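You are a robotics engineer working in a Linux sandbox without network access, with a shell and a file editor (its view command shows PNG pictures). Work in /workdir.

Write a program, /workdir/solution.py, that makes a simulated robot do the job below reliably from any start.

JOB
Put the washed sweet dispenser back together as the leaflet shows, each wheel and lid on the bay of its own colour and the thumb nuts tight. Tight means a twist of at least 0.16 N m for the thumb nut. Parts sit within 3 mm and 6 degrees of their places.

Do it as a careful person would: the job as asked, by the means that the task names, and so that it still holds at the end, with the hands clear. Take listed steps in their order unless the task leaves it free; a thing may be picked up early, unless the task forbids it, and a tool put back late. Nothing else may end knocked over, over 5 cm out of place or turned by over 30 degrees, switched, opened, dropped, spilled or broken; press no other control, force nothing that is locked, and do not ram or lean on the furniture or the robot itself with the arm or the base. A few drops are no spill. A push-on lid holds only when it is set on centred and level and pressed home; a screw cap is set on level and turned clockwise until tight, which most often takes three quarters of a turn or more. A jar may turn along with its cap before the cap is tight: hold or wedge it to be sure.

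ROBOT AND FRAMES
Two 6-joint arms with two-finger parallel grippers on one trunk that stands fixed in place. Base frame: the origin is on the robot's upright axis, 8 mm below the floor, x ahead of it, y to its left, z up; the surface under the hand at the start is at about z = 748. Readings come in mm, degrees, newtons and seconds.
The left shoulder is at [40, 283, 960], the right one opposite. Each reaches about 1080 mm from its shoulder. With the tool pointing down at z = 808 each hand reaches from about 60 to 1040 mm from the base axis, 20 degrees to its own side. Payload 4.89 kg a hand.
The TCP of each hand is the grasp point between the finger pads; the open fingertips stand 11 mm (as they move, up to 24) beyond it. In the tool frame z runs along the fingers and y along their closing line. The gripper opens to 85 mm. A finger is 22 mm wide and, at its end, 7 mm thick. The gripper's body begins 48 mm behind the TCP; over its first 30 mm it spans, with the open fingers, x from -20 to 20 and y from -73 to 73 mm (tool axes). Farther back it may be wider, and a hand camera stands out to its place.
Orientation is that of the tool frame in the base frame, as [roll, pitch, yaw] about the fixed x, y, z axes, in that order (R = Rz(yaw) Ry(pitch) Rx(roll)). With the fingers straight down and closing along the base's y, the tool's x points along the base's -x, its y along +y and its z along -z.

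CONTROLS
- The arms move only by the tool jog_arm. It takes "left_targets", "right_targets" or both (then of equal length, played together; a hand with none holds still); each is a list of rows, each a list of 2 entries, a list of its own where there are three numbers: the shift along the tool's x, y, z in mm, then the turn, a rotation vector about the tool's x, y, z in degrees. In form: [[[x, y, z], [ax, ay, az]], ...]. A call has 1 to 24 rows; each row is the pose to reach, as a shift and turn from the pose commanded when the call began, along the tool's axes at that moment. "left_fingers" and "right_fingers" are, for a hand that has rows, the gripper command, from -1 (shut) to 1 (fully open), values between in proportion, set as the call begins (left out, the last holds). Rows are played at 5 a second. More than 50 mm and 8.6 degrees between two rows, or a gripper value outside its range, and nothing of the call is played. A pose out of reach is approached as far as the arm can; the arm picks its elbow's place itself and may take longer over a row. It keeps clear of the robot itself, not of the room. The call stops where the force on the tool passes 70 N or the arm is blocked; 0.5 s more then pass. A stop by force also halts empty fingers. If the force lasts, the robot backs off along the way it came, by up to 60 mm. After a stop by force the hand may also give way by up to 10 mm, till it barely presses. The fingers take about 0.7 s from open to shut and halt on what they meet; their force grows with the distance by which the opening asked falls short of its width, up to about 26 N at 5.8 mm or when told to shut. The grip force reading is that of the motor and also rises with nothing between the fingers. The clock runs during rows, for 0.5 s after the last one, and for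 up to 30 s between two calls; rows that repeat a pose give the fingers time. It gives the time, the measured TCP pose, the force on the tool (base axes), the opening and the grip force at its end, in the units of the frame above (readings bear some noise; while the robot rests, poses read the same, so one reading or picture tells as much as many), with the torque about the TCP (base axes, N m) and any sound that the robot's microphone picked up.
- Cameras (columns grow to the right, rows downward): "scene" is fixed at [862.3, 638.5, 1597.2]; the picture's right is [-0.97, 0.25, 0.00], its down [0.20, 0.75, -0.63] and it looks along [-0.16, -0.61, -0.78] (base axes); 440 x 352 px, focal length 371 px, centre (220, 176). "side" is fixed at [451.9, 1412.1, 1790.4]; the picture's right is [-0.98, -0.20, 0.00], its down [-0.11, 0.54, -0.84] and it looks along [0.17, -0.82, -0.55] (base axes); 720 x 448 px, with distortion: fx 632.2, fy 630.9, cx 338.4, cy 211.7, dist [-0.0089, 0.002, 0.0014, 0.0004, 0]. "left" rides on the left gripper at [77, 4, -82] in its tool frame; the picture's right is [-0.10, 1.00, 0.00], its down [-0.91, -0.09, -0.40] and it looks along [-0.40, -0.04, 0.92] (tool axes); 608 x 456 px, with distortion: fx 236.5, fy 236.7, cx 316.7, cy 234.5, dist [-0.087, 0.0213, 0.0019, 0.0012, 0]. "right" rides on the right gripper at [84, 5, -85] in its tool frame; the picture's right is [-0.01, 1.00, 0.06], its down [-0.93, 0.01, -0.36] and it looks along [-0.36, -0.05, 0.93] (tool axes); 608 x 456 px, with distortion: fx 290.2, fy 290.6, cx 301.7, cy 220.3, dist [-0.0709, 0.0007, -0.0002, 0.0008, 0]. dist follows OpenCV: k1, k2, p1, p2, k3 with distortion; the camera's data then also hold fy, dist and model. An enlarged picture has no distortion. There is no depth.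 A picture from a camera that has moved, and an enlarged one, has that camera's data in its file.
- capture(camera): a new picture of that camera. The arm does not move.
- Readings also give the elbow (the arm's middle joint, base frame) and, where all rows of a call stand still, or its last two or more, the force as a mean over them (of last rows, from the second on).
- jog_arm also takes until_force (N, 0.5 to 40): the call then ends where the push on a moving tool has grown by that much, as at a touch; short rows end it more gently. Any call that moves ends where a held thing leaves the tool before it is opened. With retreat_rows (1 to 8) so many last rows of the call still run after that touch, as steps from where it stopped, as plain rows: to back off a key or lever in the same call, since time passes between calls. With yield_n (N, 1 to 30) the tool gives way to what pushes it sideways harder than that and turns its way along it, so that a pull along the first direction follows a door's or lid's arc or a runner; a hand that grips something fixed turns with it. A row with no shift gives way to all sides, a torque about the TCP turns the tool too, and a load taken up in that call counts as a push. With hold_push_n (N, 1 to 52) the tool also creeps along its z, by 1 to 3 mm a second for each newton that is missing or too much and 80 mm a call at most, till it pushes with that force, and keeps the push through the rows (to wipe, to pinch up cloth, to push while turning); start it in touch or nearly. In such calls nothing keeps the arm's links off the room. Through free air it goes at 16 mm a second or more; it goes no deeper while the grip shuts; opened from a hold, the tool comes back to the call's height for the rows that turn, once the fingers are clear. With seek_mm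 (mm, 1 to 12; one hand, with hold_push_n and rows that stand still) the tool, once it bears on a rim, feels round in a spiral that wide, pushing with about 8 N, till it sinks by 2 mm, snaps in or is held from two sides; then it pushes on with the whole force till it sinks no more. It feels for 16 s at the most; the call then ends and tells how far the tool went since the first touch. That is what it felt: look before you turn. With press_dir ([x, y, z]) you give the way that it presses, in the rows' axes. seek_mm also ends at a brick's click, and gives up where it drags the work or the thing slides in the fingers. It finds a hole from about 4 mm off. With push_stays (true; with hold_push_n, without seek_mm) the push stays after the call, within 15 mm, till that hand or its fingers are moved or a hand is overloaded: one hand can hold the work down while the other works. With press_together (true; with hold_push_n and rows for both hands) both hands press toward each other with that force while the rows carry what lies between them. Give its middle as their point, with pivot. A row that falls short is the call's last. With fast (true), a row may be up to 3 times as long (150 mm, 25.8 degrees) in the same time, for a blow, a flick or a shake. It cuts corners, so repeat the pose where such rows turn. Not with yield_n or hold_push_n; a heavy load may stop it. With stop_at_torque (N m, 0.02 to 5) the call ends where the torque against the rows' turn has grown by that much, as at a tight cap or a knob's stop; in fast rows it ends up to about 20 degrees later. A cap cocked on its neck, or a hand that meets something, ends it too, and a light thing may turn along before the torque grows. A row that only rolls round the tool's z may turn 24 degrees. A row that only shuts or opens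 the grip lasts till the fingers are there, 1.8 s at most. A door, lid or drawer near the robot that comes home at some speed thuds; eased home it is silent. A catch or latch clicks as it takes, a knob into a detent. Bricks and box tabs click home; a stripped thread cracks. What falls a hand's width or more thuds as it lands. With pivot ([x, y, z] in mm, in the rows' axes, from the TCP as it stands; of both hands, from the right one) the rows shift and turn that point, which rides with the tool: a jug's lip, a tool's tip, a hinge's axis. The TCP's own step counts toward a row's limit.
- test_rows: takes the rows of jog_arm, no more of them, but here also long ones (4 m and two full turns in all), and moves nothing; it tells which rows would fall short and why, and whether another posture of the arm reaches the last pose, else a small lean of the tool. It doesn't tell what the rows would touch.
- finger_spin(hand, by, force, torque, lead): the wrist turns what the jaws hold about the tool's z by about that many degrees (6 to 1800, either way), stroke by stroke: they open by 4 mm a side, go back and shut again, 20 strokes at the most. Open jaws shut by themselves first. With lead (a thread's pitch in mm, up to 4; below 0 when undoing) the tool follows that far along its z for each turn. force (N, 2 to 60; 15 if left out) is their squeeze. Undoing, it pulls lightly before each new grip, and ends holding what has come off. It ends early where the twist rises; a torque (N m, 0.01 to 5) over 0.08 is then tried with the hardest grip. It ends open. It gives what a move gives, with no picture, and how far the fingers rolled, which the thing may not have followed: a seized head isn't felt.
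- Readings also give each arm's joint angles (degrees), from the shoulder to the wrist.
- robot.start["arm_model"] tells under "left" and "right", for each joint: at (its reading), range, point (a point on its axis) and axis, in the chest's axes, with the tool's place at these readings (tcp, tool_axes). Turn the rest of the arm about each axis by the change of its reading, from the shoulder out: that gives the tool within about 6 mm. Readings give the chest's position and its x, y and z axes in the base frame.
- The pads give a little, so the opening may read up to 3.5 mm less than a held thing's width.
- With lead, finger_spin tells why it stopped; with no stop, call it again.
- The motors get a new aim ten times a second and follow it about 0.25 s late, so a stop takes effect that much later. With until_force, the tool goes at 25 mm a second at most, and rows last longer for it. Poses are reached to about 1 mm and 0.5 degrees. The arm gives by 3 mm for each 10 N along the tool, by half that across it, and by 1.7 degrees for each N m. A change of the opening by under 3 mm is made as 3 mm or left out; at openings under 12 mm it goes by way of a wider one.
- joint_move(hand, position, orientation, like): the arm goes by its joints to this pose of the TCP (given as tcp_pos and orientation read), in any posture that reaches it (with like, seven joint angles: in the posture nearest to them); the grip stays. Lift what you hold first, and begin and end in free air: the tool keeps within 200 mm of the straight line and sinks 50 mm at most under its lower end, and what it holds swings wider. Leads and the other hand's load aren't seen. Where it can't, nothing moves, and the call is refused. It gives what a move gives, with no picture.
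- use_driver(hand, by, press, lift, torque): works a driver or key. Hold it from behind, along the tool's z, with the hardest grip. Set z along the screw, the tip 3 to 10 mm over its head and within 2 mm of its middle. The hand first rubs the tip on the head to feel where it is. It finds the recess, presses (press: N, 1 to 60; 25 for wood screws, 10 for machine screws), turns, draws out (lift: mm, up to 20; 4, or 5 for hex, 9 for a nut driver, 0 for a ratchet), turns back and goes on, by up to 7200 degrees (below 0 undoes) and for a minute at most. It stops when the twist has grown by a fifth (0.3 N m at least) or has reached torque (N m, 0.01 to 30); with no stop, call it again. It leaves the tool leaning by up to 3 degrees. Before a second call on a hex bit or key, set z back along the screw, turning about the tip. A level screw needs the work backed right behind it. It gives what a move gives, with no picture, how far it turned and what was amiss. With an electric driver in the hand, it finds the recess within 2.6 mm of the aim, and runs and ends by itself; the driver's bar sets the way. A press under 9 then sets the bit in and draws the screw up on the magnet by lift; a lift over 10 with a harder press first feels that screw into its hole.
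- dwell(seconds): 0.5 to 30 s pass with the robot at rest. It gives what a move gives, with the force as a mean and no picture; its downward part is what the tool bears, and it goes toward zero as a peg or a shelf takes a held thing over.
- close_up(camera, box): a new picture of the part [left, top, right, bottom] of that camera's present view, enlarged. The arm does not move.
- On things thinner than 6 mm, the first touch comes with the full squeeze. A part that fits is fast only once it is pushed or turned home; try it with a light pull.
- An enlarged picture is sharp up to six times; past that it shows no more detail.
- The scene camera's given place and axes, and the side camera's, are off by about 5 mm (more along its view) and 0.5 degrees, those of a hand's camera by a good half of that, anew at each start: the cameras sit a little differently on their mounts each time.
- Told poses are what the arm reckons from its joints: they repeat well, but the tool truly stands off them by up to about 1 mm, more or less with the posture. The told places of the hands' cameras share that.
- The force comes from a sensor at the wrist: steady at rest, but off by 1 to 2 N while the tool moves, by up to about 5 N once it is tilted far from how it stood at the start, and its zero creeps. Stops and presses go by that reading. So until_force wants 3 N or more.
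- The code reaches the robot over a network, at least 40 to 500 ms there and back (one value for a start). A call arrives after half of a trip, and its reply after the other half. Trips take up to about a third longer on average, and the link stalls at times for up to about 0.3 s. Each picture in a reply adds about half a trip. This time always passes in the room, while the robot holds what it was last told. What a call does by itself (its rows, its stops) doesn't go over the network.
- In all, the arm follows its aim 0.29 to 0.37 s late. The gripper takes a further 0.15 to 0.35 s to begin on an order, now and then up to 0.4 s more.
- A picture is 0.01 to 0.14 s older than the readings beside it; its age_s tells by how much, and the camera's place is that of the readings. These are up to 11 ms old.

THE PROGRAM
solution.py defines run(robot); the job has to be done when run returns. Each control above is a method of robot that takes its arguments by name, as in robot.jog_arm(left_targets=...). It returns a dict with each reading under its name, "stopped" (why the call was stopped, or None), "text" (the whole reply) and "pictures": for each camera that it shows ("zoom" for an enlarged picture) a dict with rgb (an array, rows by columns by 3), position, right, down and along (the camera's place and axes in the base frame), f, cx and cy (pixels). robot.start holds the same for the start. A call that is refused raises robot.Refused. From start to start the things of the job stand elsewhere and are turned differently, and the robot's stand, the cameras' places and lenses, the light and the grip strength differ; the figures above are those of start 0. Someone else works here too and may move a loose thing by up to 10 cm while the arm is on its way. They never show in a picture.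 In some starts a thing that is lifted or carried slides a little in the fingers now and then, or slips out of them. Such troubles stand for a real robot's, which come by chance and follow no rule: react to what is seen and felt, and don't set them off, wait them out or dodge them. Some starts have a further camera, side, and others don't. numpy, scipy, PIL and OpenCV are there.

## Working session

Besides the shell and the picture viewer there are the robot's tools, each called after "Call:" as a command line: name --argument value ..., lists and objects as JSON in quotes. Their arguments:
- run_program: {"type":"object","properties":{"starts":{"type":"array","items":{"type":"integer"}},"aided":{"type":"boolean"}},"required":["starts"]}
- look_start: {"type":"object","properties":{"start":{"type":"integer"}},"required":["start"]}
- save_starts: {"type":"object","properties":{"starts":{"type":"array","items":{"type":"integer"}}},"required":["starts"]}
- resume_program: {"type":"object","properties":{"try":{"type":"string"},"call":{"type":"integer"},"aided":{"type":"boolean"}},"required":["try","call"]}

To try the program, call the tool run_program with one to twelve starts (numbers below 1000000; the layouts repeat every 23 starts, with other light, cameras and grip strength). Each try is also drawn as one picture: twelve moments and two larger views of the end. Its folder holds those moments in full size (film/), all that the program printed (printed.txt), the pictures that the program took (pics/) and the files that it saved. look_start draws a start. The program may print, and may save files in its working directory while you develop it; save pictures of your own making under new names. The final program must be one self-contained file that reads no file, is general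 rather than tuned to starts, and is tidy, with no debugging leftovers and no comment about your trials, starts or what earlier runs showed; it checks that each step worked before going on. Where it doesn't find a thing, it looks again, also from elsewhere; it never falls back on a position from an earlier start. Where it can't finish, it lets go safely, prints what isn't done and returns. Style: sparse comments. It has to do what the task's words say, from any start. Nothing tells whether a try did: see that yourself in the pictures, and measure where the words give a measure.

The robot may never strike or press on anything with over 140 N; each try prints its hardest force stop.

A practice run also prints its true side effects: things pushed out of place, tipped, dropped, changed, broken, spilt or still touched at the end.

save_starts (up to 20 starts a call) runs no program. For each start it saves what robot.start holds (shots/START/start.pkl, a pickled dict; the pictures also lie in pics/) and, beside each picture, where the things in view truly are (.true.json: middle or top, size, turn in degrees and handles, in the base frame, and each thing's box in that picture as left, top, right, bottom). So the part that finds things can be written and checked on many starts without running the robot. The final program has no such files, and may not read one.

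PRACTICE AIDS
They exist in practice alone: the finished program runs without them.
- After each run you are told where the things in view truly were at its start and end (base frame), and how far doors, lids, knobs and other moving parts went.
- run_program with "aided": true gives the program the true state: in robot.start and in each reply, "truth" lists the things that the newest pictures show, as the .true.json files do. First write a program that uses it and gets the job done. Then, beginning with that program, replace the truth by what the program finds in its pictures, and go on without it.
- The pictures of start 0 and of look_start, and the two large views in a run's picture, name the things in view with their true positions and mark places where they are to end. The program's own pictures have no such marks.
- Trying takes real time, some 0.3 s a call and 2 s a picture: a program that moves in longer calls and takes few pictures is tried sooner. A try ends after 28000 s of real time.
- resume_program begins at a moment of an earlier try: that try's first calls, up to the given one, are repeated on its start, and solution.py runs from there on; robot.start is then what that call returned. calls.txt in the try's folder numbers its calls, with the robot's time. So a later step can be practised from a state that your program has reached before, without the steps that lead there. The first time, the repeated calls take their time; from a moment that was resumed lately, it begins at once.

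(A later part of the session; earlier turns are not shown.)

```bash
cd /workdir && cat src/a_*.py src/b_*.py src/c_*.py
```

```text
"""Reassembles the sweet dispenser: cups, spouts, wheels, hoppers, lids, thumb nuts.

Lengths are in mm and angles in degrees. A tool pose is (x, y, z, heading, tilt): heading is
the direction of the camera's side, and tilt leans the fingers that way about their closing line.
"""
import heapq
from contextlib import suppress
from dataclasses import dataclass, replace
from functools import cached_property, lru_cache
from itertools import combinations, permutations

import cv2
import numpy as np
from scipy.ndimage import map_coordinates
from scipy.optimize import least_squares, minimize
from scipy.spatial.transform import Rotation

UP = np.array([0.0, 0.0, 1.0])
COLOURS = ("red", "yellow", "green")
STEPS = ("cup", "spout", "wheel", "hopper", "lid", "nut")

# The dispenser at scale 1. Its frame starts on the table under the middle ring: x to the back, y to the left.
PITCH = 90.2
PLATE_TOP, RING_TOP, RING_RADIUS = 8.9, 15.3, 26.9
BLOCK_FRONT, BLOCK_BACK, BLOCK_TOP, BLOCK_END = 39.3, 114.5, 88.1, 135.7
RAIL_FRONT, RAIL_TOP, RAIL_SIDE = 30.7, 80.2, 21.7
ROD_X, ROD_RADIUS, ROD_TOP = 76.6, 4.1, 228.5

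MAT_HALF = np.array([300.0, 360.0])
LEAFLET_HALF_WIDTH, LEAFLET_SLANT, LEAFLET_LEAN = 200.0, 283.0, 25.0
USUAL_TABLE_Z = 745.0
HAND_PICTURE = (608, 456)


@dataclass(frozen=True)
class Kind:
    radius: float
    height: float
    width: float  # between the pads
    pad_low: float  # the pads' lowest point, above the part's foot
    bite: float  # how high the fingertips may end in a stretched grip
    seat: tuple  # x, z and yaw of its foot on the dispenser
    mouth: float  # z at which its foot meets the ring, block or rod
    proof: float  # the edge support from which it counts as seen


KINDS = {
    "cup": Kind(23.9, 36.0, 47.4, 19.0, 29.0, (0.0, PLATE_TOP, 0), RING_TOP, 0.48),
    "spout": Kind(27.0, 33.8, 22.4, 7.0, 19.0, (14.9, 52.5, 0), BLOCK_TOP, 0.55),
    "wheel": Kind(31.2, 19.1, 61.4, 2.5, 10.0, (ROD_X, 88.7, 30), ROD_TOP, 0.67),
    "hopper": Kind(30.2, 90.3, 60.4, 65.0, 78.0, (ROD_X, 107.8, 0), ROD_TOP, 0.35),
    "lid": Kind(30.7, 24.3, 61.4, 7.5, 9.0, (ROD_X, 190.9, 0), ROD_TOP, 0.73),
    "nut": Kind(16.0, 17.1, 30.8, 2.5, 9.0, (ROD_X, 215.3, 0), ROD_TOP, 0.72),
}


class Trouble(Exception):
    """A step did not go as planned."""


def wrap(angle, period=360.0):
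    return (angle + period / 2) % period - period / 2


def unit(v):
    return v / np.maximum(np.linalg.norm(v, axis=-1, keepdims=True), 1e-9)


def level(heading):
    a = np.radians(heading)
    return np.stack([np.cos(a), np.sin(a), np.zeros_like(a)], -1)


def heading_of(v):
    return np.degrees(np.arctan2(v[..., 1], v[..., 0]))


def turned(yaw):
    ahead = level(np.asarray(yaw, float))
    return np.stack([ahead, np.cross(UP, ahead), np.broadcast_to(UP, ahead.shape)], -1)


def grid(*axes):
    return np.stack(np.meshgrid(*axes, indexing="ij"), -1).reshape(-1, len(axes)).astype(float)


def tool_axes(pose):
    side, tilt = level(pose[..., 3]), np.radians(pose[..., 4:5])
    x = side * np.cos(tilt) + UP * np.sin(tilt)
    z = side * np.sin(tilt) - UP * np.cos(tilt)
    return np.stack([x, np.cross(z, x), z], -1)


def raised(pose, by):
    return pose + np.array([0, 0, by, 0, 0])


@dataclass
class Frame:
    origin: np.ndarray
    yaw: float
    scale: float = 1.0

    def at(self, local):
        return self.origin + self.scale * np.asarray(local, float) @ turned(self.yaw).T

    def local(self, point):
        return (point - self.origin) @ turned(self.yaw) / self.scale


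@dataclass(eq=False)
class Part:
    kind: str
    foot: np.ndarray
    yaw: float = 0.0
    colour: str = None
    score: float = 0.0
    bay: int = None
    lie: Rotation = Rotation.identity()  # how it is tipped, before the yaw

    @property
    def axes(self):
        return turned(self.yaw) @ self.lie.as_matrix()

    def middle(self, scale):
        return self.foot + KINDS[self.kind].height * scale / 2 * self.axes[:, 2]

    def moved(self, change, scale):
        """The part after a shift and a turn (a rotation vector) about its middle."""
        axes = Rotation.from_rotvec(change[3:], degrees=True).as_matrix() @ self.axes
        yaw = self.yaw + change[5]
        part = replace(self, yaw=yaw, lie=Rotation.from_matrix(turned(yaw).T @ axes))
        return replace(part, foot=self.foot + change[:3] + self.middle(scale) - part.middle(scale))


def bay_y(bay):
    return PITCH * (1 - bay)


# ---------------------------------------------------------------- pictures

class View:
    """A picture with its camera. slip is the camera's shift and turn against its told place."""

    def __init__(self, picture, slip=np.zeros(6), hidden=None):
        self.picture, self.hidden = picture, hidden
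        self.rgb, self.grains = picture.get("rgb"), {}
        told = np.stack([picture[k] for k in ("right", "down", "along")], 1).astype(float)
        self.origin = np.asarray(picture["position"], float) + told @ slip[:3]
        self.axes = told @ Rotation.from_rotvec(slip[3:], degrees=True).as_matrix()

    @cached_property
    def smooth(self):
        return cv2.GaussianBlur(self.rgb.astype(np.float32), (0, 0), 0.7)

    def grain(self, blur):
        """At each pixel a vector at twice the edge's angle, of a length near 1 on any sharp edge."""
        blur = round(2 * blur) / 2
        if blur not in self.grains and blur:
            self.grains[blur] = cv2.GaussianBlur(self.grain(0), (0, 0), blur)
        elif blur not in self.grains:
            du, dv = cv2.Sobel(self.smooth, -1, 1, 0), cv2.Sobel(self.smooth, -1, 0, 1)
            power = (du * du + dv * dv).sum(-1)
            shading = sum(cv2.GaussianBlur(slope, (0, 0), 2.5) ** 2 for slope in (du, dv)).sum(-1)
            weight = np.clip(2.2 - 2.8 * shading / (power + 1), 0, 1) / (power + 4 * np.median(power) + 100)
            self.grains[blur] = np.stack([du * du - dv * dv, 2 * du * dv], -1).sum(2) * weight[..., None]
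        return self.grains[blur]

    def project(self, points):
        p = self.picture
        local = (points - self.origin) @ self.axes
        depth = np.maximum(local[..., 2], 0.4 * np.linalg.norm(local, axis=-1) + 1e-6)
        x, y = local[..., 0] / depth, local[..., 1] / depth
        if p.get("dist") is not None:
            k1, k2, p1, p2, k3 = p["dist"]
            r2 = x * x + y * y
            gain = 1 + r2 * (k1 + r2 * (k2 + r2 * k3))
            x, y = (x * gain + 2 * p1 * x * y + p2 * (r2 + 2 * x * x),
                    y * gain + 2 * p2 * x * y + p1 * (r2 + 2 * y * y))
        return np.stack([p["f"] * x + p["cx"], p.get("fy", p["f"]) * y + p["cy"]], -1)

    def shows(self, uv, margin=1):
        rows, cols = self.rgb.shape[:2]
        u, v = uv[..., 0], uv[..., 1]
        seen = (u >= margin) & (v >= margin) & (u < cols - 1 - margin) & (v < rows - 1 - margin)
        if self.hidden is not None:
            seen &= self.hidden[v.astype(int).clip(0, rows - 1), u.astype(int).clip(0, cols - 1)] == 0
        return seen

    def sample(self, points):
        """Colours at a 2-D array of points, and where they are in view."""
        uv = self.project(points).astype(np.float32)
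        rgb = cv2.remap(self.rgb, uv[..., 0], uv[..., 1], cv2.INTER_LINEAR, borderMode=cv2.BORDER_REPLICATE)
        return rgb.astype(np.float32), self.shows(uv)

    def hide(self, corners):
        """Marks what a convex body covers."""
        if ((corners - self.origin) @ self.axes[:, 2] > 0).all():
            hull = cv2.convexHull(self.project(corners).round().astype(np.int32))
            cv2.fillConvexPoly(self.hidden, hull, 1)
            cv2.polylines(self.hidden, [hull], True, 1, 4)

    def pixel_size(self, point):
        return np.linalg.norm(point - self.origin) / self.picture["f"]


def floor_points(frame, xs, ys, z=0.0):
    return frame.at(grid(xs, ys, [z])).reshape(len(xs), len(ys), 3)


def colourness(rgb):
    """How red, yellow and green each pixel is, from 0 to 1."""
    r, g, b = np.moveaxis(rgb, -1, 0)
    total = r + g + b + 50
    maps = (r - np.maximum(1.4 * g, b), np.minimum(r, 1.25 * g) - b - 2 * np.maximum(g - r, 0),
            1.5 * (g - np.maximum(r, b)))
    return [np.clip(5 * m / total, 0, 1) for m in maps]


def band(reach, step, inner, outer):
    axis = np.arange(-round(reach / step), round(reach / step) + 1) * step
    r = np.hypot(*np.meshgrid(axis, axis))
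    mask = ((r >= inner) & (r < outer)).astype(np.float32)
    return mask / mask.sum()


def peaks(score, reach, floor):
    crest = cv2.dilate(score, np.ones((2 * reach + 1, 2 * reach + 1), np.uint8))
    found = np.argwhere((score >= crest) & (score > floor))
    return sorted(map(tuple, found), key=lambda ij: -score[ij])


# ---------------------------------------------------------------- the room

def find_rings(view, table_z):
    """The best row of three coloured rings: its score, the dispenser's frame, the bays' colours."""
    xs, ys = np.arange(250, 1150, 2.0), np.arange(-850, 850, 2.0)
    rgb, seen = view.sample(floor_points(Frame(table_z * UP, 0.0), xs, ys, RING_TOP))
    kernel = band(40, 2, 19, 27) - 1.5 * band(40, 2, 0, 14) - band(40, 2, 31, 36)
    maps = [np.pad(np.sqrt(cv2.dilate(cv2.filter2D(m * seen, -1, kernel), None).clip(0)), 60)
            for m in colourness(rgb)]
    yaw, pitch = grid(np.arange(0, 360, 1.0), np.arange(76, 100, 1.5)).T
    di, dj = np.round(level(yaw + 90)[:, :2].T * pitch / 2).astype(int)
    best = (0.0, None, None)
    for middle in range(3):
        left, right = (middle + 2) % 3, (middle + 1) % 3
        for i, j in peaks(maps[middle], 4, 0.2)[:40]:
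            score = maps[middle][i, j] * maps[left][i + di, j + dj] * maps[right][i - di, j - dj]
            k = np.argmax(score - 1e-4 * abs(pitch - 87))
            if score[k] <= best[0]:
                continue
            frame = Frame(np.array([xs[i - 60], ys[j - 60], table_z]), yaw[k], pitch[k] / PITCH)
            best = (score[k], frame, [COLOURS[c] for c in (left, middle, right)])
    return best


def blueness(rgb):
    return (rgb[..., 2] - rgb[..., 0]) / (rgb.sum(-1) + 60)


def face_front(views, base, colours):
    """Turns the frame round unless the bare mat lies before the rings and the block behind them."""
    lead = 0.0
    for view in views:
        sides = [view.sample(floor_points(base, side * np.arange(50, 105, 5.0), np.arange(-120, 121, 5.0)))
                 for side in (-1, 1)]
        if all(seen.mean() > 0.6 for _, seen in sides):
            front, back = (np.percentile(blueness(rgb)[seen], 70) for rgb, seen in sides)
            lead += front - back
    if lead < 0:
        return replace(base, yaw=base.yaw + 180), colours[::-1]
    return base, colours


def best_placing(score, xs, ys, stencil, yaws, window):
    """Slides and turns stencil(x, y) over a map; gives the best x, y and yaw."""
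    step = xs[1] - xs[0]
    axis = np.arange(-round(480 / step), round(480 / step) + 1) * step
    offsets = grid(axis, axis, [0]).reshape(len(axis), len(axis), 3)
    allowed = window(*np.meshgrid(xs, ys, indexing="ij"))
    best = (-np.inf,)
    for yaw in yaws:
        local = offsets @ turned(yaw)
        kernel = stencil(local[..., 0], local[..., 1]).astype(np.float32)
        fit = cv2.filter2D(score, -1, kernel / abs(kernel).sum(), borderType=cv2.BORDER_CONSTANT)
        i, j = np.unravel_index(np.argmax(np.where(allowed, fit, -np.inf)), fit.shape)
        best = max(best, (fit[i, j], xs[i], ys[j], yaw))
    return best[1:]


def find_mat(views, base):
    frame = replace(base, scale=1.0)
    xs, ys = np.arange(-450, 700, 6.0), np.arange(-620, 620, 6.0)
    points = floor_points(frame, xs, ys)
    near = np.linalg.norm(points - frame.at([60, 0, 0]), axis=-1) < 260
    votes, count = np.zeros(near.shape, np.float32), np.zeros(near.shape, np.float32)
    for view in views:
        rgb, seen = view.sample(points)
        blue = blueness(rgb)
        if (seen & near).sum() > 400:
            full = np.percentile(blue[seen & near], 70)
            votes += seen * (np.clip(blue / max(full, 0.04), 0.4, 0.8) - 0.6) * 5
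            count += seen

    def border(x, y):
        out = np.maximum(abs(x) - MAT_HALF[0], abs(y) - MAT_HALF[1])
        return -np.sign(out) * (abs(out) < 40)

    x, y, yaw = best_placing(votes / np.maximum(count, 1), xs, ys, border, np.arange(-40, 40.1, 1.0),
                             lambda x, y: np.hypot(x - 110, y) < 170)
    return Frame(frame.at([x, y, 0]), base.yaw + yaw)


def find_leaflet(views, mat):
    """The middle of the leaflet's foot, where the mat ends and white paper begins."""
    xs, ys = np.arange(-20, 380, 3.0), np.arange(-380, 380, 3.0)
    points = floor_points(mat, xs, ys)
    votes, count = np.zeros(points.shape[:2], np.float32), np.zeros(points.shape[:2], np.float32)
    for view in views:
        rgb, seen = view.sample(points)
        if mat.local(view.origin)[0] < 330 and seen.mean() > 0.1:
            red = rgb[..., 0]
            votes += seen * np.clip(red / max(np.percentile(red[seen], 97), 110), 0.45, 0.8)
            count += seen

    def foot(x, y):
        return np.sign(x) * (abs(x) < 15) * (abs(y) < LEAFLET_HALF_WIDTH)

    score = np.where(count > 0, votes / np.maximum(count, 1) - 0.55, 0).astype(np.float32)
    x, y, yaw = best_placing(score, xs, ys, foot, np.arange(-24, 24.1, 1.0), lambda x, y: (x > 70) & (x < 300) & (abs(y) < 160))
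    leaflet = Frame(mat.at([x, y, 0]), mat.yaw + yaw)

    across, lean = np.arange(-400, 400, 4.0), np.radians(LEAFLET_LEAN)
    slant, side = np.meshgrid(np.arange(10, LEAFLET_SLANT - 20, 6.0), across, indexing="ij")
    board = leaflet.at(np.stack([slant * np.sin(lean), side, slant * np.cos(lean)], -1))
    rise = np.zeros(len(across))
    for view in views:
        rgb, seen = view.sample(board)
        if leaflet.local(view.origin) @ [-np.cos(lean), 0, np.sin(lean)] > 120 and seen.mean() > 0.1:
            paper = rgb[..., 0] / max(np.percentile(rgb[..., 0][seen], 95), 110)
            rise[3:-3] += ((paper[:, 6:] - paper[:, :-6]).clip(-0.3, 0.3) * (seen[:, 6:] & seen[:, :-6])).mean(0)
    widths = (across[None] - across[:, None]) / (2 * LEAFLET_HALF_WIDTH)
    fit = np.where((widths > 0.9) & (widths < 1.3), rise[:, None] - rise[None], -np.inf)
    right, left = np.unravel_index(np.argmax(fit), fit.shape)
    return Frame(leaflet.at([0, (across[left] + across[right]) / 2, 0]), leaflet.yaw, widths[right, left])


def find_clutter(views, mat, parts):
    """Boxes in the mat's frame round what stands on the next table, and round what no view showed of it."""
    xs, ys = np.arange(-298, 300, 4.0), np.arange(MAT_HALF[1] + 10, 600, 4.0)
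    points = floor_points(mat, xs, ys)
    bare = np.zeros(points.shape[:2], bool)
    for view in views:
        rgb, seen = view.sample(points)
        if seen.mean() > 0.05:
            ratio = (rgb + 10) / (np.median(rgb[seen], 0) + 10)
            bare |= seen & (ratio.min(-1) > 0.85 * ratio.max(-1)) & (ratio.min(-1) > 0.5)
    for part in parts:
        bare |= np.linalg.norm(points - part.foot, axis=-1) < KINDS[part.kind].radius + 8
    taken = cv2.morphologyEx(np.uint8(~bare), cv2.MORPH_OPEN, np.ones((3, 3), np.uint8), borderValue=0)
    taken[:, -1] = 1
    return [((strip[0] - 6, ys[np.argmax(cells.any(0))] - 12, 0), (strip[-1] + 6, 1500, 70))
            for strip, cells in zip(np.split(xs, 25), np.split(taken, 25))]


# ---------------------------------------------------------------- arm and room models

UPPER_ARM, FOREARM, WRIST_OFFSET, WRIST_LINK, TOOL_LENGTH = 425.0, 392.0, 134.0, 100.0, 242.0
PAD_SLACK = 5.0  # the pads may come this much nearer to things than the rest of the hand
TIGHT, ROOMY, FAR = 6.0, 14.0, 40.0


def fingertip(width):
    """How far the pads reach beyond the TCP."""
    return float(np.interp(width, [0, 20, 30, 47, 60, 73, 85], [24.5, 24.6, 24.2, 22.3, 19.7, 16.0, 11.0]))


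def beads(start, end, radius, count, xs=(0.0,)):
    line = np.linspace(start, end, count)
    return np.concatenate([np.c_[line + [x, 0, 0], np.full(count, radius)] for x in xs])


class ArmModel:
    """Kinematics of one arm, and its shape as spheres (x, y, z, radius)."""

    def __init__(self, side, shoulder, camera_middle):
        self.sign = 1.0 if side == "right" else -1.0
        self.shoulder = shoulder
        ring = np.c_[28 * level(np.arange(0, 360, 30.0))[:, :2], np.full(12, -105.0), np.full(12, 11.0)]
        self.body = np.concatenate([
            ring, beads([0, 0, -138], [0, 0, -262], 42, 6),
            beads([0, -16, -58], [0, 16, -58], 10, 4, (-10, 10)), beads([0, -31, -82], [0, 31, -82], 12, 5, (-9, 9)),
            beads([-51, -9, -88], [-51, 9, -88], 7, 3), beads([-46, 0, -98], [-46, 0, -112], 16, 2),
            beads([45, 0, -121], [65, 0, -112], 10, 3), beads(camera_middle - [0, 9, 0], camera_middle + [0, 9, 0], 19, 3)])

    @staticmethod
    def fingers(width, opening, slack=PAD_SLACK):
        """Spheres in the tool frame for fingers that move between width and opening."""
        tip, half = fingertip(width), opening / 2
        knuckle = fingertip(opening) - 50
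        finger = np.concatenate([
            beads([0, half + 3.5, tip - 3.5], [0, half + 3.5, tip - 34], 3.5 - slack, 5, (-7.5, 0, 7.5)),
            beads([0, half + 7, tip - 13], [0, half + 7, tip - 44], 7 - slack, 5),
            beads([0, half + 20, knuckle], [0, 52 + opening / 7, knuckle - 48], 9, 6, (-6, 6)),
            beads([0, half + 8, knuckle + 3], [0, 14, -80], 7, 5, (-12, 12))])
        return np.concatenate([finger, finger * [1, -1, 1, 1]])

    def hand(self, width, opening):
        return np.concatenate([self.body, self.fingers(width, opening)])

    def solve(self, poses):
        """For each pose: its leeway to the joints' limits, the swing, elbow and roll angles, the links' spheres."""
        axes = tool_axes(poses)
        x, z = axes[..., 0], axes[..., 2]
        wrist = poses[:, :3] - TOOL_LENGTH * z - self.shoulder
        span = np.hypot(wrist[:, 0], wrist[:, 1])
        swing = heading_of(wrist) - self.sign * np.degrees(np.arcsin(np.minimum(WRIST_OFFSET / span, 1)))
        out = level(swing)
        inward = self.sign * np.cross(UP, out)
        link = unit(self.sign * np.cross(z, inward))
        knuckle = wrist - WRIST_LINK * link
        far, high = (knuckle * out).sum(1), knuckle[:, 2]
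        cosine = (far ** 2 + high ** 2 - UPPER_ARM ** 2 - FOREARM ** 2) / (2 * UPPER_ARM * FOREARM)
        bend = np.arccos(cosine.clip(-1, 1))
        lift = np.arctan2(far, high) - np.arctan2(FOREARM * np.sin(bend), UPPER_ARM + FOREARM * np.cos(bend))
        roll = np.degrees(np.arctan2((np.cross(x, link) * z).sum(1), -(link * x).sum(1)))
        elbow = UPPER_ARM * (out * np.sin(lift)[:, None] + UP * np.cos(lift)[:, None])
        bend, lift = np.degrees(bend), np.degrees(lift)
        stretch = UPPER_ARM + FOREARM - np.hypot(far, high)
        leeway = 4 * np.min([stretch, 147 - bend, 173 - abs(roll), lift + 34, 100 - abs(swing), far - 150,
                             92 - 100 * abs((z * inward).sum(1))], 0)
        near = knuckle - 127 * inward
        segments = [(138 * inward + 0.3 * elbow, 138 * inward + elbow, 62, 7), (elbow + 140 * inward, elbow + 25 * inward, 62, 3),
                    (elbow + 7 * inward, near, 43, 14), (near - 20 * inward, knuckle, 44, 6),
                    (knuckle - 10 * link, wrist + 10 * link, 44, 5)]
        spheres = [np.c_[a + (b - a) * t + self.shoulder, np.full(len(poses), radius)]
                   for a, b, radius, count in segments for t in np.linspace(0, 1, count)]
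        return leeway, swing, bend, roll, np.stack(spheres, 1)

    def unwound(self, pose):
        """The pose with the heading that the wrist reaches without passing its stop."""
        swing = self.solve(pose[None])[1][0]
        return np.r_[pose[:3], swing + (pose[3] - swing) % 360, pose[4]]

    def winding(self, point, headings):
        swing = self.solve(np.r_[point, 0, 0][None])[1][0]
        return swing + (headings - swing) % 360

    @staticmethod
    def placed(poses, spheres):
        centres = poses[:, None, :3] + spheres[:, :3] @ tool_axes(poses).transpose(0, 2, 1)
        return np.concatenate([centres, np.broadcast_to(spheres[:, 3:], centres.shape[:2] + (1,))], -1)


class Obstacles:
    """A floor, shapes given by their distance functions, and the other arm's spheres."""

    def __init__(self, floor):
        self.floor, self.shapes, self.balls = floor, [], None

    def post(self, top, radius):
        def distance(points):
            x, y, z = np.moveaxis(points - np.float32(top), -1, 0)
            return np.sqrt(np.maximum(np.sqrt(x * x + y * y) - float(radius), 0) ** 2 + np.maximum(z, 0) ** 2)

        self.shapes.append(distance)

    def box(self, frame, low, high, lie=Rotation.identity()):
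        axes = np.float32(turned(frame.yaw) @ lie.as_matrix())
        low, high = frame.scale * np.array(low), frame.scale * np.array(high)
        middle, half = np.float32(frame.origin + axes @ (low + high) / 2), np.float32((high - low) / 2)

        def distance(points):
            out = np.maximum(abs((points - middle) @ axes) - half, 0)
            return np.sqrt(np.einsum("...i,...i", out, out))

        self.shapes.append(distance)

    def gaps(self, spheres):
        """Clearance of each set of spheres (rows) from each obstacle (columns), up to FAR."""
        spheres = spheres.astype(np.float32)
        centres, radii = spheres[..., :3], spheres[..., 3]
        middles = centres.mean(1)
        bounds = (np.linalg.norm(centres - middles[:, None], axis=-1) + radii).max(1)
        gaps = np.full((len(spheres), len(self.shapes) + 2), FAR)
        gaps[:, 0] = (centres[..., 2] - self.floor - radii).min(1)
        for column, distance in enumerate(self.shapes, 2):
            near = distance(middles) < bounds + FAR
            if near.any():
                away = distance(centres[near])
                gaps[near, column] = (away - radii[near] - 9 * (away == 0)).min(1)
        big = spheres[:, spheres[0, :, 3] > 15]
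        if self.balls is not None and big.size:
            apart = np.linalg.norm(big[:, :, None, :3] - self.balls[:, :3].astype(np.float32), axis=-1)
            gaps[:, 1] = (apart - big[:, :, None, 3] - self.balls[:, 3]).min((1, 2))
        return gaps


def survey_poses(model, obstacles, poses, hand):
    """Clearances of poses from the floor, each obstacle, the arm itself and the end of its reach; the elbow and roll angles."""
    leeway, _, bend, roll, links = model.solve(poses)
    gaps = np.full((len(poses), len(obstacles.shapes) + 4), -99.0)
    ok = leeway > -20
    if ok.any():
        held, links = model.placed(poses[ok], hand), links[ok]
        big = held[:, (hand[:, 3] > 15) & (hand[:, 2] > -150)]
        own = np.linalg.norm(big[:, :, None, :3] - links[:, None, :24, :3], axis=-1) - big[:, :, None, 3] - links[:, None, :24, 3]
        gaps[ok] = np.c_[np.minimum(obstacles.gaps(links), obstacles.gaps(held)), own.min((1, 2)) - 15, leeway[ok]]
    return gaps, bend, roll


def pose_costs(model, obstacles, poses, hand, rise=0.0, least=TIGHT):
    """How awkward each pose is, with a straight rise above it; inf where it can't be taken."""
    cost = np.zeros(len(poses))
    for height in {0.0, rise}:
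        alive = np.isfinite(cost)
        if alive.any():
            gaps, bend, roll = survey_poses(model, obstacles, raised(poses[alive], height), hand)
            more = ((np.maximum(least + 12 - gaps, 0) ** 2).sum(1) / 40 + np.maximum(32 - bend, 0) ** 2 / 90
                    + np.maximum(abs(roll) - 150, 0) / 20)
            cost[alive] += np.where(gaps.min(1) >= least, more, np.inf)
    return cost


def pose_gap(a, b):
    """Roughly how far the hand's parts travel between two poses."""
    d = a - b
    return np.linalg.norm(d[..., :3], axis=-1) + 2.5 * np.hypot(d[..., 3], d[..., 4])


class Router:
    """Finds a free way between two poses, as legs: each a row of poses with their clearances."""

    def __init__(self, model, obstacles, hand, start, goal):
        self.model, self.obstacles, self.hand = model, obstacles, hand
        self.ends = [model.unwound(start), model.unwound(goal)]
        self.end_gaps = survey_poses(model, obstacles, np.array(self.ends), hand)[0]

    def probe(self, a, b):
        """The leg from a to b, and how many of its poses are free; near its ends the way may be as narrow as they are."""
        poses = np.linspace(a, b, int(pose_gap(a, b) / 8) + 2)
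        gaps = survey_poses(self.model, self.obstacles, poses, self.hand)[0]
        needed = np.minimum(*(gap + 0.12 * pose_gap(poses, end)[:, None] for end, gap in zip(self.ends, self.end_gaps)))
        free = (gaps >= np.minimum(needed, ROOMY) - 1).all(1)
        return (poses, gaps[:, 1:].min(1)), np.argmin(np.r_[free, False])

    def shortest(self, stops):
        nodes = np.array(self.ends + stops)
        lengths = pose_gap(nodes[:, None], nodes[None]) + 15
        queue, done = [(0.0, 0.0, 0, 0)], {}
        while queue and 1 not in done:
            _, so_far, node, before = heapq.heappop(queue)
            if node not in done:
                leg, free = self.probe(nodes[before], nodes[node])
                if free == len(leg[0]):
                    done[node] = done[before] + [leg] if node else []
                    for other in set(range(len(nodes))) - set(done):
                        total = so_far + lengths[node, other]
                        heapq.heappush(queue, (total + lengths[other, 1], total, other, node))
        return done.get(1)

    def explore(self, rng, allowed):
        """Stops along a way, from two random trees that grow toward each other."""
        start, goal = self.ends
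        trees = [[[start]], [[goal]]]
        heights = min(start[2], goal[2]), max(start[2], goal[2], self.obstacles.floor + 300) + 40
        for turn in range(500):
            spread = np.array([60, 60, 0, 20, 5]) * (1 + turn / 200)
            target = start + np.clip(rng.uniform(-0.3, 1.3), 0, 1) * (goal - start) + spread * rng.normal(size=5)
            target[2], target[4] = rng.uniform(*heights), target[4] * min(rng.uniform(0, 2), 1)
            for second, tree in enumerate(trees[::(-1) ** turn] if allowed(target) or turn > 250 else ()):
                branch = min(tree, key=lambda branch: pose_gap(branch[-1], target))
                (poses, _), free = self.probe(branch[-1], target)
                if free < min(5, len(poses)):
                    break
                target = poses[-1 if free == len(poses) else free - 3]
                tree.append(branch + [target])
                if second and free == len(poses):
                    way = np.array(trees[0][-1] + trees[1][-1][-2::-1])
                    return list(way[1:-1]) + list((way[1:] + way[:-1]) / 2)
        return []

    def route(self, rng, allowed):
        if (self.end_gaps[1, 1:] < 0).any():
            raise Trouble("there is no room for the arm")
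        stops = [raised(end, up) + back * np.r_[unit(self.model.shoulder[:2] - end[:2]), 0, 0, 0] for end in self.ends
                 for up, back in ((50, 0), (120, 0), (220, 0), (70, 50), (160, 90), (260, 160))]
        stops += [np.r_[stop[:4], 15 * np.sign(stop[4])] for stop in stops if abs(stop[4]) > 28 and stop[2] > self.obstacles.floor + 200]
        stops = list(filter(allowed, stops))
        legs = self.shortest(stops)
        for _ in range(2):
            legs = legs or self.shortest(stops + self.explore(rng, allowed))
        if not legs:
            raise Trouble("there is no free way for the arm")
        return legs
```

```bash
cd /workdir && cat src/d_*.py src/e_*.py src/f_*.py
```

```text
# ---------------------------------------------------------------- moving an arm

class Arm:
    def __init__(self, robot, side):
        self.robot, self.side = robot, side
        self.read(robot.start)
        picture = robot.start["pictures"][side]
        self.lens = {key: value for key, value in picture.items() if key != "rgb"}
        self.mount = {key: self.axes.T @ picture[key] for key in ("right", "down", "along")}
        self.eye = self.axes.T @ (picture["position"] - self.position)
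        shoulder = robot.start["chest position"] + np.array(robot.start["arm_model"][side]["point"][0])
        self.model = ArmModel(side, shoulder, self.eye - 13.5 * self.mount["along"])
        self.slip, self.base = np.zeros(6), None
        self.grasp, self.held_width, self.clear_z = None, 0.0, USUAL_TABLE_Z + 345

    def read(self, reply):
        self.position, angles, self.force, self.torque, self.width = (
            np.array(reply[f"{self.side}_{name}"], float)[()]
            for name in ("tcp_pos", "orientation", "contact_force", "wrist_torque", "width"))
        self.axes = Rotation.from_euler("xyz", angles, degrees=True).as_matrix()
        tilt = np.degrees(np.arctan2(self.axes[2, 0], -self.axes[2, 2]))
        self.pose = np.r_[self.position, heading_of(self.axes[:, 1]) + 90, tilt]
        self.stopped = reply.get("stopped") or ""
        if "left the tool" in self.stopped:
            self.grasp = None

    def hold(self, part):
        """Notes where the part sits in the tool frame."""
        self.grasp = replace(part, foot=(part.foot - self.position) @ self.axes, yaw=0.0,
                             lie=Rotation.from_matrix(self.axes.T @ part.axes))
        self.held_width = self.width

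    def held(self):
        axes = self.axes @ self.grasp.axes
        yaw = heading_of(axes[:, 0])
        return replace(self.grasp, foot=self.position + self.axes @ self.grasp.foot, yaw=yaw,
                       lie=Rotation.from_matrix(turned(yaw).T @ axes))

    def shape(self):
        hand = self.model.hand(self.width, self.width)
        if self.grasp is None:
            return hand
        load = outline_points(self.grasp, self.base.scale)
        return np.concatenate([hand, np.c_[load, np.zeros(len(load))]])

    def spheres(self):
        pose = self.pose[None]
        return np.concatenate([self.model.solve(pose)[4][0], self.model.placed(pose, self.shape())[0]])

    def play(self, poses, opening=None, **options):
        """Runs through the poses; true if nothing stopped the arm."""
        if opening is not None:
            options[f"{self.side}_fingers"] = float(np.clip(opening / 42.5 - 1, -1, 1))
        for first in range(0, len(poses), 24):
            batch = np.array(poses[first:first + 24])
            shifts = (batch[:, :3] - self.position) @ self.axes
            turns = Rotation.from_matrix(self.axes.T @ tool_axes(batch)).as_rotvec(degrees=True)
            options[f"{self.side}_targets"] = np.stack([shifts, turns], 1).round(3).tolist()
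            self.read(self.robot.jog_arm(**options))
            if self.stopped:
                return False
        return True

    def line(self, *goals, step=20.0, rest=0, **options):
        rows = [np.r_[self.position, goals[0][3] + wrap(self.pose[3] - goals[0][3]), self.pose[4]]]
        for goal in goals:
            way = goal - rows[-1]
            count = int(max(np.linalg.norm(way[:3]) / step, np.hypot(*way[3:]) / min(7.0, step / 3))) + 1
            rows.extend(np.linspace(rows[-1], goal, count + 1)[1:])
        return self.play(rows[1:] + rows[-1:] * rest, **options)

    def rise(self):
        """Goes straight up to the height at which the last journey ended."""
        if self.clear_z - self.position[2] > 3:
            self.line(raised(self.pose, self.clear_z - self.position[2]), step=15)

    def settle(self, goal, within=0.3):
        for _ in range(3):
            if np.linalg.norm(self.position - goal[:3]) > within or np.hypot(*wrap(self.pose[3:] - goal[3:])) > within:
                self.line(goal, step=10.0, rest=2)

    def follow(self, legs, opening=None):
        """Travels a planned way, slowly at its corners and near things."""
        rows = []
        for poses, gaps in legs:
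            length = max(np.linalg.norm((poses[-1] - poses[0])[:3]), 6 * np.hypot(*(poses[-1] - poses[0])[3:]), 1.0)
            done = 0.0
            while done < length:
                ahead = gaps[int(done / length * (len(gaps) - 1)):][:6]
                done += min(32.0, 10 + max(ahead.min(), 0), 20 + 0.6 * done, 14 + 0.5 * (length - done))
                rows.append(poses[0] + (poses[-1] - poses[0]) * min(done / length, 1))
            rows.append(poses[-1])
        if not self.play(rows + rows[-1:], opening):
            raise Trouble(f"the {self.side} arm was stopped: {self.stopped}")

    def fingers(self, opening):
        self.play([self.pose] * 4, opening)
        for _ in range(4):
            before = self.width
            if abs(before - opening) < 2:
                break
            self.play([self.pose])
            if abs(self.width - before) < 0.5:
                break

    def view(self):
        """What the hand's camera would see from here."""
        axes = {key: self.axes @ axis for key, axis in self.mount.items()}
        return View(dict(self.lens, position=self.position + self.axes @ self.eye, **axes), self.slip)

    def zoom(self, point, radius):
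        """An enlarged picture of the ball round a point."""
        view = self.view()
        half = self.lens["f"] * radius / ((point - view.origin) @ view.axes[:, 2])
        size = np.minimum(np.array([4 / 3, 1]) * max(half, 38), np.array(HAND_PICTURE) / 2)
        middle = np.clip(view.project(point), size, HAND_PICTURE - size)
        box = np.r_[middle - size, middle + size].round().astype(int).tolist()
        view = View(self.robot.close_up(camera=self.side, box=box)["pictures"]["zoom"], self.slip)
        view.hidden = np.zeros(view.rgb.shape[:2], np.uint8)
        for *centre, size in self.model.placed(self.pose[None], self.model.fingers(self.width, self.width, 0))[0]:
            pixel = view.project(np.array(centre)).round().astype(int).tolist()
            cv2.circle(view.hidden, pixel, int(1.2 * (size + 1) / view.pixel_size(centre)), 1, -1)
        return view

    def aimed(self, point, distance, stances):
        """Poses at the given headings and tilts from which the camera sees the point past the fingers."""
        poses = np.c_[np.zeros((len(stances), 3)), stances]
        sight = unit(self.mount["along"] - 0.16 * self.mount["down"])
        axes = tool_axes(poses)
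        poses[:, :3] = point - axes @ (self.eye + distance * sight)
        return poses, axes @ sight


# ---------------------------------------------------------------- fitting outlines to edges

TINTS = {"red": (1, -0.5, -0.5), "yellow": (0.5, 0.5, -1), "green": (-0.5, 1, -0.5)}


def circle(centre, radius, count):
    """Edge samples: points, and directions along the edge with the inside on their left."""
    out = level(np.arange(count) * 360.0 / count)
    return np.stack([centre + radius * out, np.cross(UP, out)])


def polygon(corners, step, closed=True):
    corners = np.array(corners, float)
    sides = []
    for a, b in list(zip(corners, np.roll(corners, -1, 0)))[:None if closed else -1]:
        count = max(2, int(np.linalg.norm(b - a) / step))
        points = a + (b - a) * (0.08 + 0.84 * (np.arange(count)[:, None] + 0.5) / count)
        sides.append(np.stack([points, np.broadcast_to(unit(b - a), points.shape)]))
    return np.concatenate(sides, 1)


def in_picture(view, points, along):
    """Pixels of edge samples, and the normals that point to their outside."""
    uv = view.project(points)
    run = unit(view.project(points + 0.5 * along) - uv)
    return uv, np.stack([-run[..., 1], run[..., 0]], -1)


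def nearest_edges(view, uv, normal, reach, tint=None):
    """The strongest step within reach of each pixel; with a tint, the step out of that colour."""
    offsets = np.arange(-reach - 1.5, reach + 1.6, 0.5)
    run = np.stack([normal[:, 1], -normal[:, 0]], -1)
    profile = 0
    for aside in (-1.0, 0.0, 1.0):
        spots = ((uv + aside * run)[:, None] + offsets[:, None] * normal[:, None]).astype(np.float32)
        profile = profile + cv2.remap(view.smooth, spots[..., 0], spots[..., 1], cv2.INTER_LINEAR) / 3
    steps = profile[:, :-4] - profile[:, 4:]
    strength = np.linalg.norm(steps, axis=-1)
    if tint is not None:
        strength = np.where(tint.any(1)[:, None], np.einsum("nsc,nc->ns", steps, tint), strength)
    rows = np.arange(len(uv))
    best = np.argmax((strength * (1 - 0.5 * (offsets[2:-2] / (reach + 1)) ** 2))[:, 1:-1], 1) + 1
    before, peak, after = (strength[rows, best + k] for k in (-1, 0, 1))
    shift = offsets[best + 2] + 0.25 * ((after - before) / np.maximum(2 * peak - before - after, 1e-6)).clip(-2, 2)
    found = (peak > 2.5 + 0.02 * profile.mean((1, 2))) & (peak > 0.97 * np.maximum(before, after))
    return uv + shift[:, None] * normal, found & view.shows(uv, reach + 2)


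def fit_edges(views, outline, start, spread, reaches):
    """Adjusts parameters till outline(x), for each view (pixels, normals, tints), lies on edges.

    Gives them with the share of the samples in view that found their edge.
    """
    x = np.array(start, float)
    for reach in reaches:
        drawn = outline(x)
        matches = [nearest_edges(view, *line[:2], reach, line[2]) for view, line in zip(views, drawn)]

        def misses(trial):
            return np.concatenate([((now[0] - edge) * line[1]).sum(1)[found]
                                   for now, line, (edge, found) in zip(outline(trial), drawn, matches)] + [(trial - start) / spread])

        result = least_squares(misses, x, loss="cauchy", f_scale=max(0.4, reach / 4), x_scale=spread, max_nfev=12)
        x = result.x
    shown = sum(view.shows(line[0], reach + 2).sum() for view, line in zip(views, drawn))
    return x, (abs(result.fun[:-len(x)]) < 1.0).sum() / max(shown, 0.5 * sum(len(line[0]) for line in drawn))


def dispenser_edges(eye, colours, whole):
    """Edge samples and their tints, as seen from eye in the dispenser's frame."""
    edges, tints = [], []

    def add(samples, tint=(0, 0, 0)):
        edges.append(samples)
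        tints.extend([tint] * samples.shape[1])

    for bay, colour in enumerate(colours):
        y = bay_y(bay)
        ring = circle(np.array([0, y, RING_TOP]), RING_RADIUS, 48)
        wall_shows = (unit(eye - ring[0]) * np.cross(ring[1], UP)).sum(1) > 0.08
        add(ring[:, ~wall_shows], TINTS[colour])
        if whole:
            aside = ROD_RADIUS * unit(np.cross(UP, eye - [ROD_X, y, 0]))
            for side in (-1, 1):
                add(polygon(np.array([[ROD_X, y, BLOCK_TOP], [ROD_X, y, ROD_TOP - 8]]) + side * aside, 8, False))
    if whole:
        add(polygon([[x, y, BLOCK_TOP] for x, y in ((BLOCK_FRONT, -BLOCK_END), (BLOCK_BACK, -BLOCK_END),
                                                    (BLOCK_BACK, BLOCK_END), (BLOCK_FRONT, BLOCK_END))], 9))
    return np.concatenate(edges, 1), np.array(tints, float)


def calibrate(views, base, colours):
    """The dispenser's frame and the hand camera's slip that explain all views together."""
    x, share = np.r_[base.origin, base.yaw, base.scale, np.zeros(6)], 0.0
    spread = np.array([30, 30, 30, 10, 0.1, 3, 3, 3, 0.4, 0.4, 0.4])
    for whole, reaches in ((False, (22, 14, 8, 4)), (True, (4, 3, 2))):
        models = [dispenser_edges(Frame(x[:3], x[3], x[4]).local(view.origin), colours, whole) for view in views]

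        def outline(trial):
            frame = Frame(trial[:3], trial[3], trial[4])
            return [(*in_picture(View(view.picture, trial[5:]), frame.at(points), along @ turned(frame.yaw).T), tints)
                    for view, ((points, along), tints) in zip(views, models)]

        x, share = fit_edges(views, outline, x, spread, reaches)
    return Frame(x[:3], x[3], x[4]), x[5:], share


# ---------------------------------------------------------------- seeing the parts

# Sections (radius, z) of the round parts; the nut's rim has twelve flats.
SECTIONS = {
    "cup": [(0, 0), (21, 0), (23.85, 36), (20.6, 36), (18.3, 4), (0, 4)],
    "wheel": [(8.2, 0), (30.7, 0), (30.7, 19.1), (8.2, 19.1), (5, 14.3), (5, 4.8)],
    "hopper": [(8.2, 0), (30.2, 0), (30.2, 90.3), (28, 90.3), (26.8, 5.3), (5, 5.3)],
    "lid": [(8.2, 0), (25, 0), (26.3, 7.3), (30.7, 7.3), (30.7, 16.9), (14.8, 24.3), (5, 24.3), (5, 5)],
    "nut": [(6, 0), (9.6, 0), (9.6, 5.3), (15.4, 5.3), (15.4, 17.1), (4.4, 17.1), (4.4, 2)],
}
POCKET_CIRCLE, POCKET_RADIUS = 18.55, 6.7
# The spout is two prisms along y: (outline in x and z, half width).
SPOUT = [([(21.5, 0), (24.5, 0), (24.5, 33.8), (21.5, 33.8)], 16.35),
         ([(-13, 0), (21.5, 0), (21.5, 31.7), (1.9, 31.7), (-13, 18.9)], 10.9)]
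SPOUT_PLATE = 21.5
SPOUT_BITES = [(-2.0, 19.0, 22.4, 0), (5.75, 11.0, 37.5, 90)]  # across and along: x, z, width, heading
FACES = {"wheel": (27.5, 19), "lid": (23, 20.5), "nut": (10, 17), "spout": (7, 28), "cup": (22, 36), "hopper": (18, 5)}
LOOKS_ALIKE = {"spout": 360, "wheel": 120, "nut": 30}  # after this turn a part looks the same
ON_TABLE = np.eye(6)[[0, 1, 5]]


def sides(outline):
    return zip(outline, outline[1:] + outline[:1])


def within(outline, x, z):
    crossings = [((z0 > z) != (z1 > z)) & (x < x0 + (x1 - x0) * (z - z0) / (z1 - z0))
                 for (x0, z0), (x1, z1) in sides(outline) if z0 != z1]
    return np.logical_xor.reduce(crossings)


def inside(kind, points):
    x, y, z = np.moveaxis(points, -1, 0)
    if kind == "spout":
        return np.any([(abs(y) < half) & within(outline, x, z) for outline, half in SPOUT], 0)
    return within(SECTIONS[kind], np.hypot(x, y) + 0.05, z)


@lru_cache(maxsize=None)
def creases(kind, step):
    """Samples of a part's sharp edges, in its own frame."""
    def rim(centre, radius):
        if kind == "nut" and radius > 10:
            return polygon(centre + radius / np.cos(np.radians(15)) * level(np.arange(15, 360, 30.0)), step)
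        return circle(centre, radius, max(8, int(6 * radius / step)))

    if kind == "spout":
        edges = [polygon([(x, y, z) for x, z in outline], step) for outline, half in SPOUT for y in (-half, half)]
        edges += [polygon([(x, -half, z), (x, half, z)], step, False) for outline, half in SPOUT for x, z in outline]
    else:
        edges = [rim(z * UP, radius) for radius, z in SECTIONS[kind] if radius]
    if kind == "wheel":
        edges += [rim(POCKET_CIRCLE * out + z * UP, POCKET_RADIUS)
                  for out in level(np.arange(0, 360, 120.0)) for z in (0, KINDS[kind].height)]
    return np.concatenate(edges, 1)


def outline_points(part, scale):
    return part.foot + scale * creases(part.kind, 12.0)[0] @ part.axes.T


def part_edges(part, eye, scale, step):
    """Samples of the edges that show from eye, in the part's own frame."""
    eye = (eye - part.foot) @ part.axes / scale
    edges = [creases(part.kind, step)]
    for (r0, z0), (r1, z1) in sides(SECTIONS.get(part.kind, [])):
        if z1 > z0 and part.kind != "nut":
            grazing = (r0 + (r1 - r0) * (eye[2] - z0) / (z1 - z0)) / (np.hypot(*eye[:2]) + 1e-6)
            if abs(grazing) < 0.9:
                edges += [polygon([r0 * out + z0 * UP, r1 * out + z1 * UP], step, False)
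                          for out in level(heading_of(eye) + np.degrees(np.arccos(grazing)) * np.array([-1, 1]))]
    points, along = edges = np.concatenate(edges, 1)
    sight = unit(eye - points)
    shown = abs((sight * along).sum(1)) < 0.97
    if part.kind != "hopper":
        shown &= ~inside(part.kind, points + np.r_[0.6, 1.5:66:1.5][:, None, None] * sight).any(0)
    return scale * edges[:, shown]


def edge_support(view, part, scale, shifts=np.zeros((1, 3)), blur=0.0):
    """How well the picture's edges follow those of the part at each shift, from 0 to 1."""
    points, along = part_edges(part, view.origin, scale, 2.0 if blur < 1 else 5.0) @ part.axes.T
    _, normal = in_picture(view, part.foot + points, along)
    uv = view.project((part.foot + shifts)[:, None] + points)
    shown = view.shows(uv)
    col, row = np.moveaxis(np.where(shown[..., None], uv + 0.5, 0).astype(int), -1, 0)
    found = view.grain(max(blur / view.pixel_size(part.middle(scale)), 0.5))[row, col]
    a, b = normal.T
    match = (found[..., 0] * (a * a - b * b) + found[..., 1] * 2 * a * b) * shown
    return match.sum(-1) / np.maximum(shown.sum(-1), 0.75 * len(points))


def fit_part(view, part, scale, freedoms=ON_TABLE, reach=2.0):
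    """The part moved along freedoms (rows of a shift and a turn) till its outline lies on edges."""
    edges = part_edges(part, view.origin, scale, 2.0)

    def outline(x):
        trial = part.moved(x @ freedoms, scale)
        points, along = edges @ trial.axes.T
        return [(*in_picture(view, trial.foot + points, along), None)]

    pixel = view.pixel_size(part.middle(scale))
    reaches = [max(round(share * reach / pixel), 2) for share in (1, 0.6, 0.3)]
    x, _ = fit_edges([view], outline, np.zeros(len(freedoms)), np.full(len(freedoms), 5.0), reaches)
    fitted = part.moved(x @ freedoms, scale)
    return replace(fitted, score=edge_support(view, fitted, scale)[0])


def face_colours(view, part, scale, shifts=np.zeros((1, 3))):
    """How red, yellow, green, dark and glaring the part's face is at each shift."""
    radius, z = FACES[part.kind]
    face = scale * circle(z * UP, radius, 8)[0] @ part.axes.T
    rgb, seen = view.sample((part.foot + shifts)[:, None] + face)
    dark = rgb.max(-1) < 0.85 * np.median(view.rgb[::8, ::8, 2])
    return (np.stack([*colourness(rgb), dark, rgb[..., 0] > 235], -1) * seen[..., None]).sum(1) / np.maximum(seen.sum(1), 1)[:, None]


def colour_suits(kind, colours):
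    strongest = colours[:, :3].max(1)
    return {"spout": (colours[:, 3] > 0.6) & (strongest < 0.3), "nut": colours[:, 1] + colours[:, 4] > 0.3,
            "wheel": strongest > 0.25, "lid": strongest > 0.25}.get(kind, strongest < 0.4)


def settle_on(view, part, scale, reach):
    """The best place and yaw for the part within reach of where it is taken to be."""
    shifts = grid(*[np.arange(-reach, reach + 0.1, 1.5)] * 2, [0])
    trials = [part.moved(np.r_[0, 0, 0, 0, 0, turn], scale) for turn in np.arange(0, LOOKS_ALIKE.get(part.kind, 10), 10.0)]
    support = np.array([edge_support(view, trial, scale, shifts, 1.0) for trial in trials])
    turn, shift = np.unravel_index(np.argmax(support), support.shape)
    return fit_part(view, replace(trials[turn], foot=trials[turn].foot + shifts[shift]), scale, reach=1.5)


def sightings(view, kind, scale, spots):
    """The likeliest parts of a kind that the picture shows at some of the spots."""
    spots = spots[view.shows(view.project(spots))]
    support = np.zeros(len(spots))
    cells = (spots[:, :2] // 120) @ [1, 1000]
    for cell in np.unique(cells):
        here = np.flatnonzero(cells == cell)
        part = Part(kind, spots[here].mean(0))
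        here = here[colour_suits(kind, face_colours(view, part, scale, spots[here] - part.foot))]
        for yaw in np.arange(0, LOOKS_ALIKE.get(kind, 20), 20.0) if len(here) else ():
            support[here] = np.maximum(support[here], edge_support(view, replace(part, yaw=yaw), scale, spots[here] - part.foot, 1.5))
    found = []
    while len(found) < 6 and support.max(initial=0) > 0.07:
        foot = spots[np.argmax(support)]
        support[np.linalg.norm(spots - foot, axis=1) < 25] = 0
        part = settle_on(view, Part(kind, foot), scale, 3.0)
        if kind in ("wheel", "lid"):
            part.colour = COLOURS[np.argmax(face_colours(view, part, scale)[0, :3])]
        found.append(part)
    return found


def distinct(found, scale):
    """The sightings that are proven and don't overlap a better one; the top of a lid looks like a nut."""
    kept = []
    for part in sorted(found, key=lambda part: (part.kind == "nut", KINDS[part.kind].proof - part.score)):
        if part.score > KINDS[part.kind].proof and not any(overlap(part, other, scale) for other in kept):
            kept.append(part)
    return kept


def unexplained(view, parts, scale):
    """The sightings that don't borrow their edges from a better one."""
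    kept = []
    for part in parts:
        if edge_support(view, part, scale)[0] > 0.85 * KINDS[part.kind].proof:
            kept.append(part)
            if part.kind != "hopper":
                view.hide(outline_points(part, scale))
    return kept


def overlap(part, other, scale):
    apart = np.linalg.norm((part.middle(scale) - other.middle(scale))[:2])
    return apart < 0.6 * scale * (KINDS[part.kind].radius + KINDS[other.kind].radius)


def find_in_hand(view, part, scale, axes):
    """The held part after any slide along the pads and turn between them."""
    x, y, z = axes.T
    slides = grid(*[np.arange(-12, 12.1, 1.0)] * 2)
    turns = np.arange(-24, 24.1, 3.0)
    trials = [part.moved(np.r_[0, 0, 0, turn * y], scale) for turn in turns]
    support = np.array([edge_support(view, trial, scale, slides @ [x, z], 0.7) for trial in trials])
    support *= 1 - 0.012 * np.hypot(np.linalg.norm(slides, axis=1), turns[:, None] / 2)
    turn, slide = np.unravel_index(np.argmax(support), support.shape)
    freedoms = np.array([np.r_[x, 0, 0, 0], np.r_[z, 0, 0, 0], np.r_[0, 0, 0, y], np.r_[0.3 * y, 0, 0, 0]])
    unmoved = fit_part(view, part, scale, freedoms, 1.5)
    slid = fit_part(view, replace(trials[turn], foot=trials[turn].foot + slides[slide] @ [x, z]), scale, freedoms, 1.5)
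    best = slid if slid.score > 1.1 * unmoved.score else unmoved
    return replace(best, foot=best.foot - ((best.foot - part.foot) @ y) * y)
```

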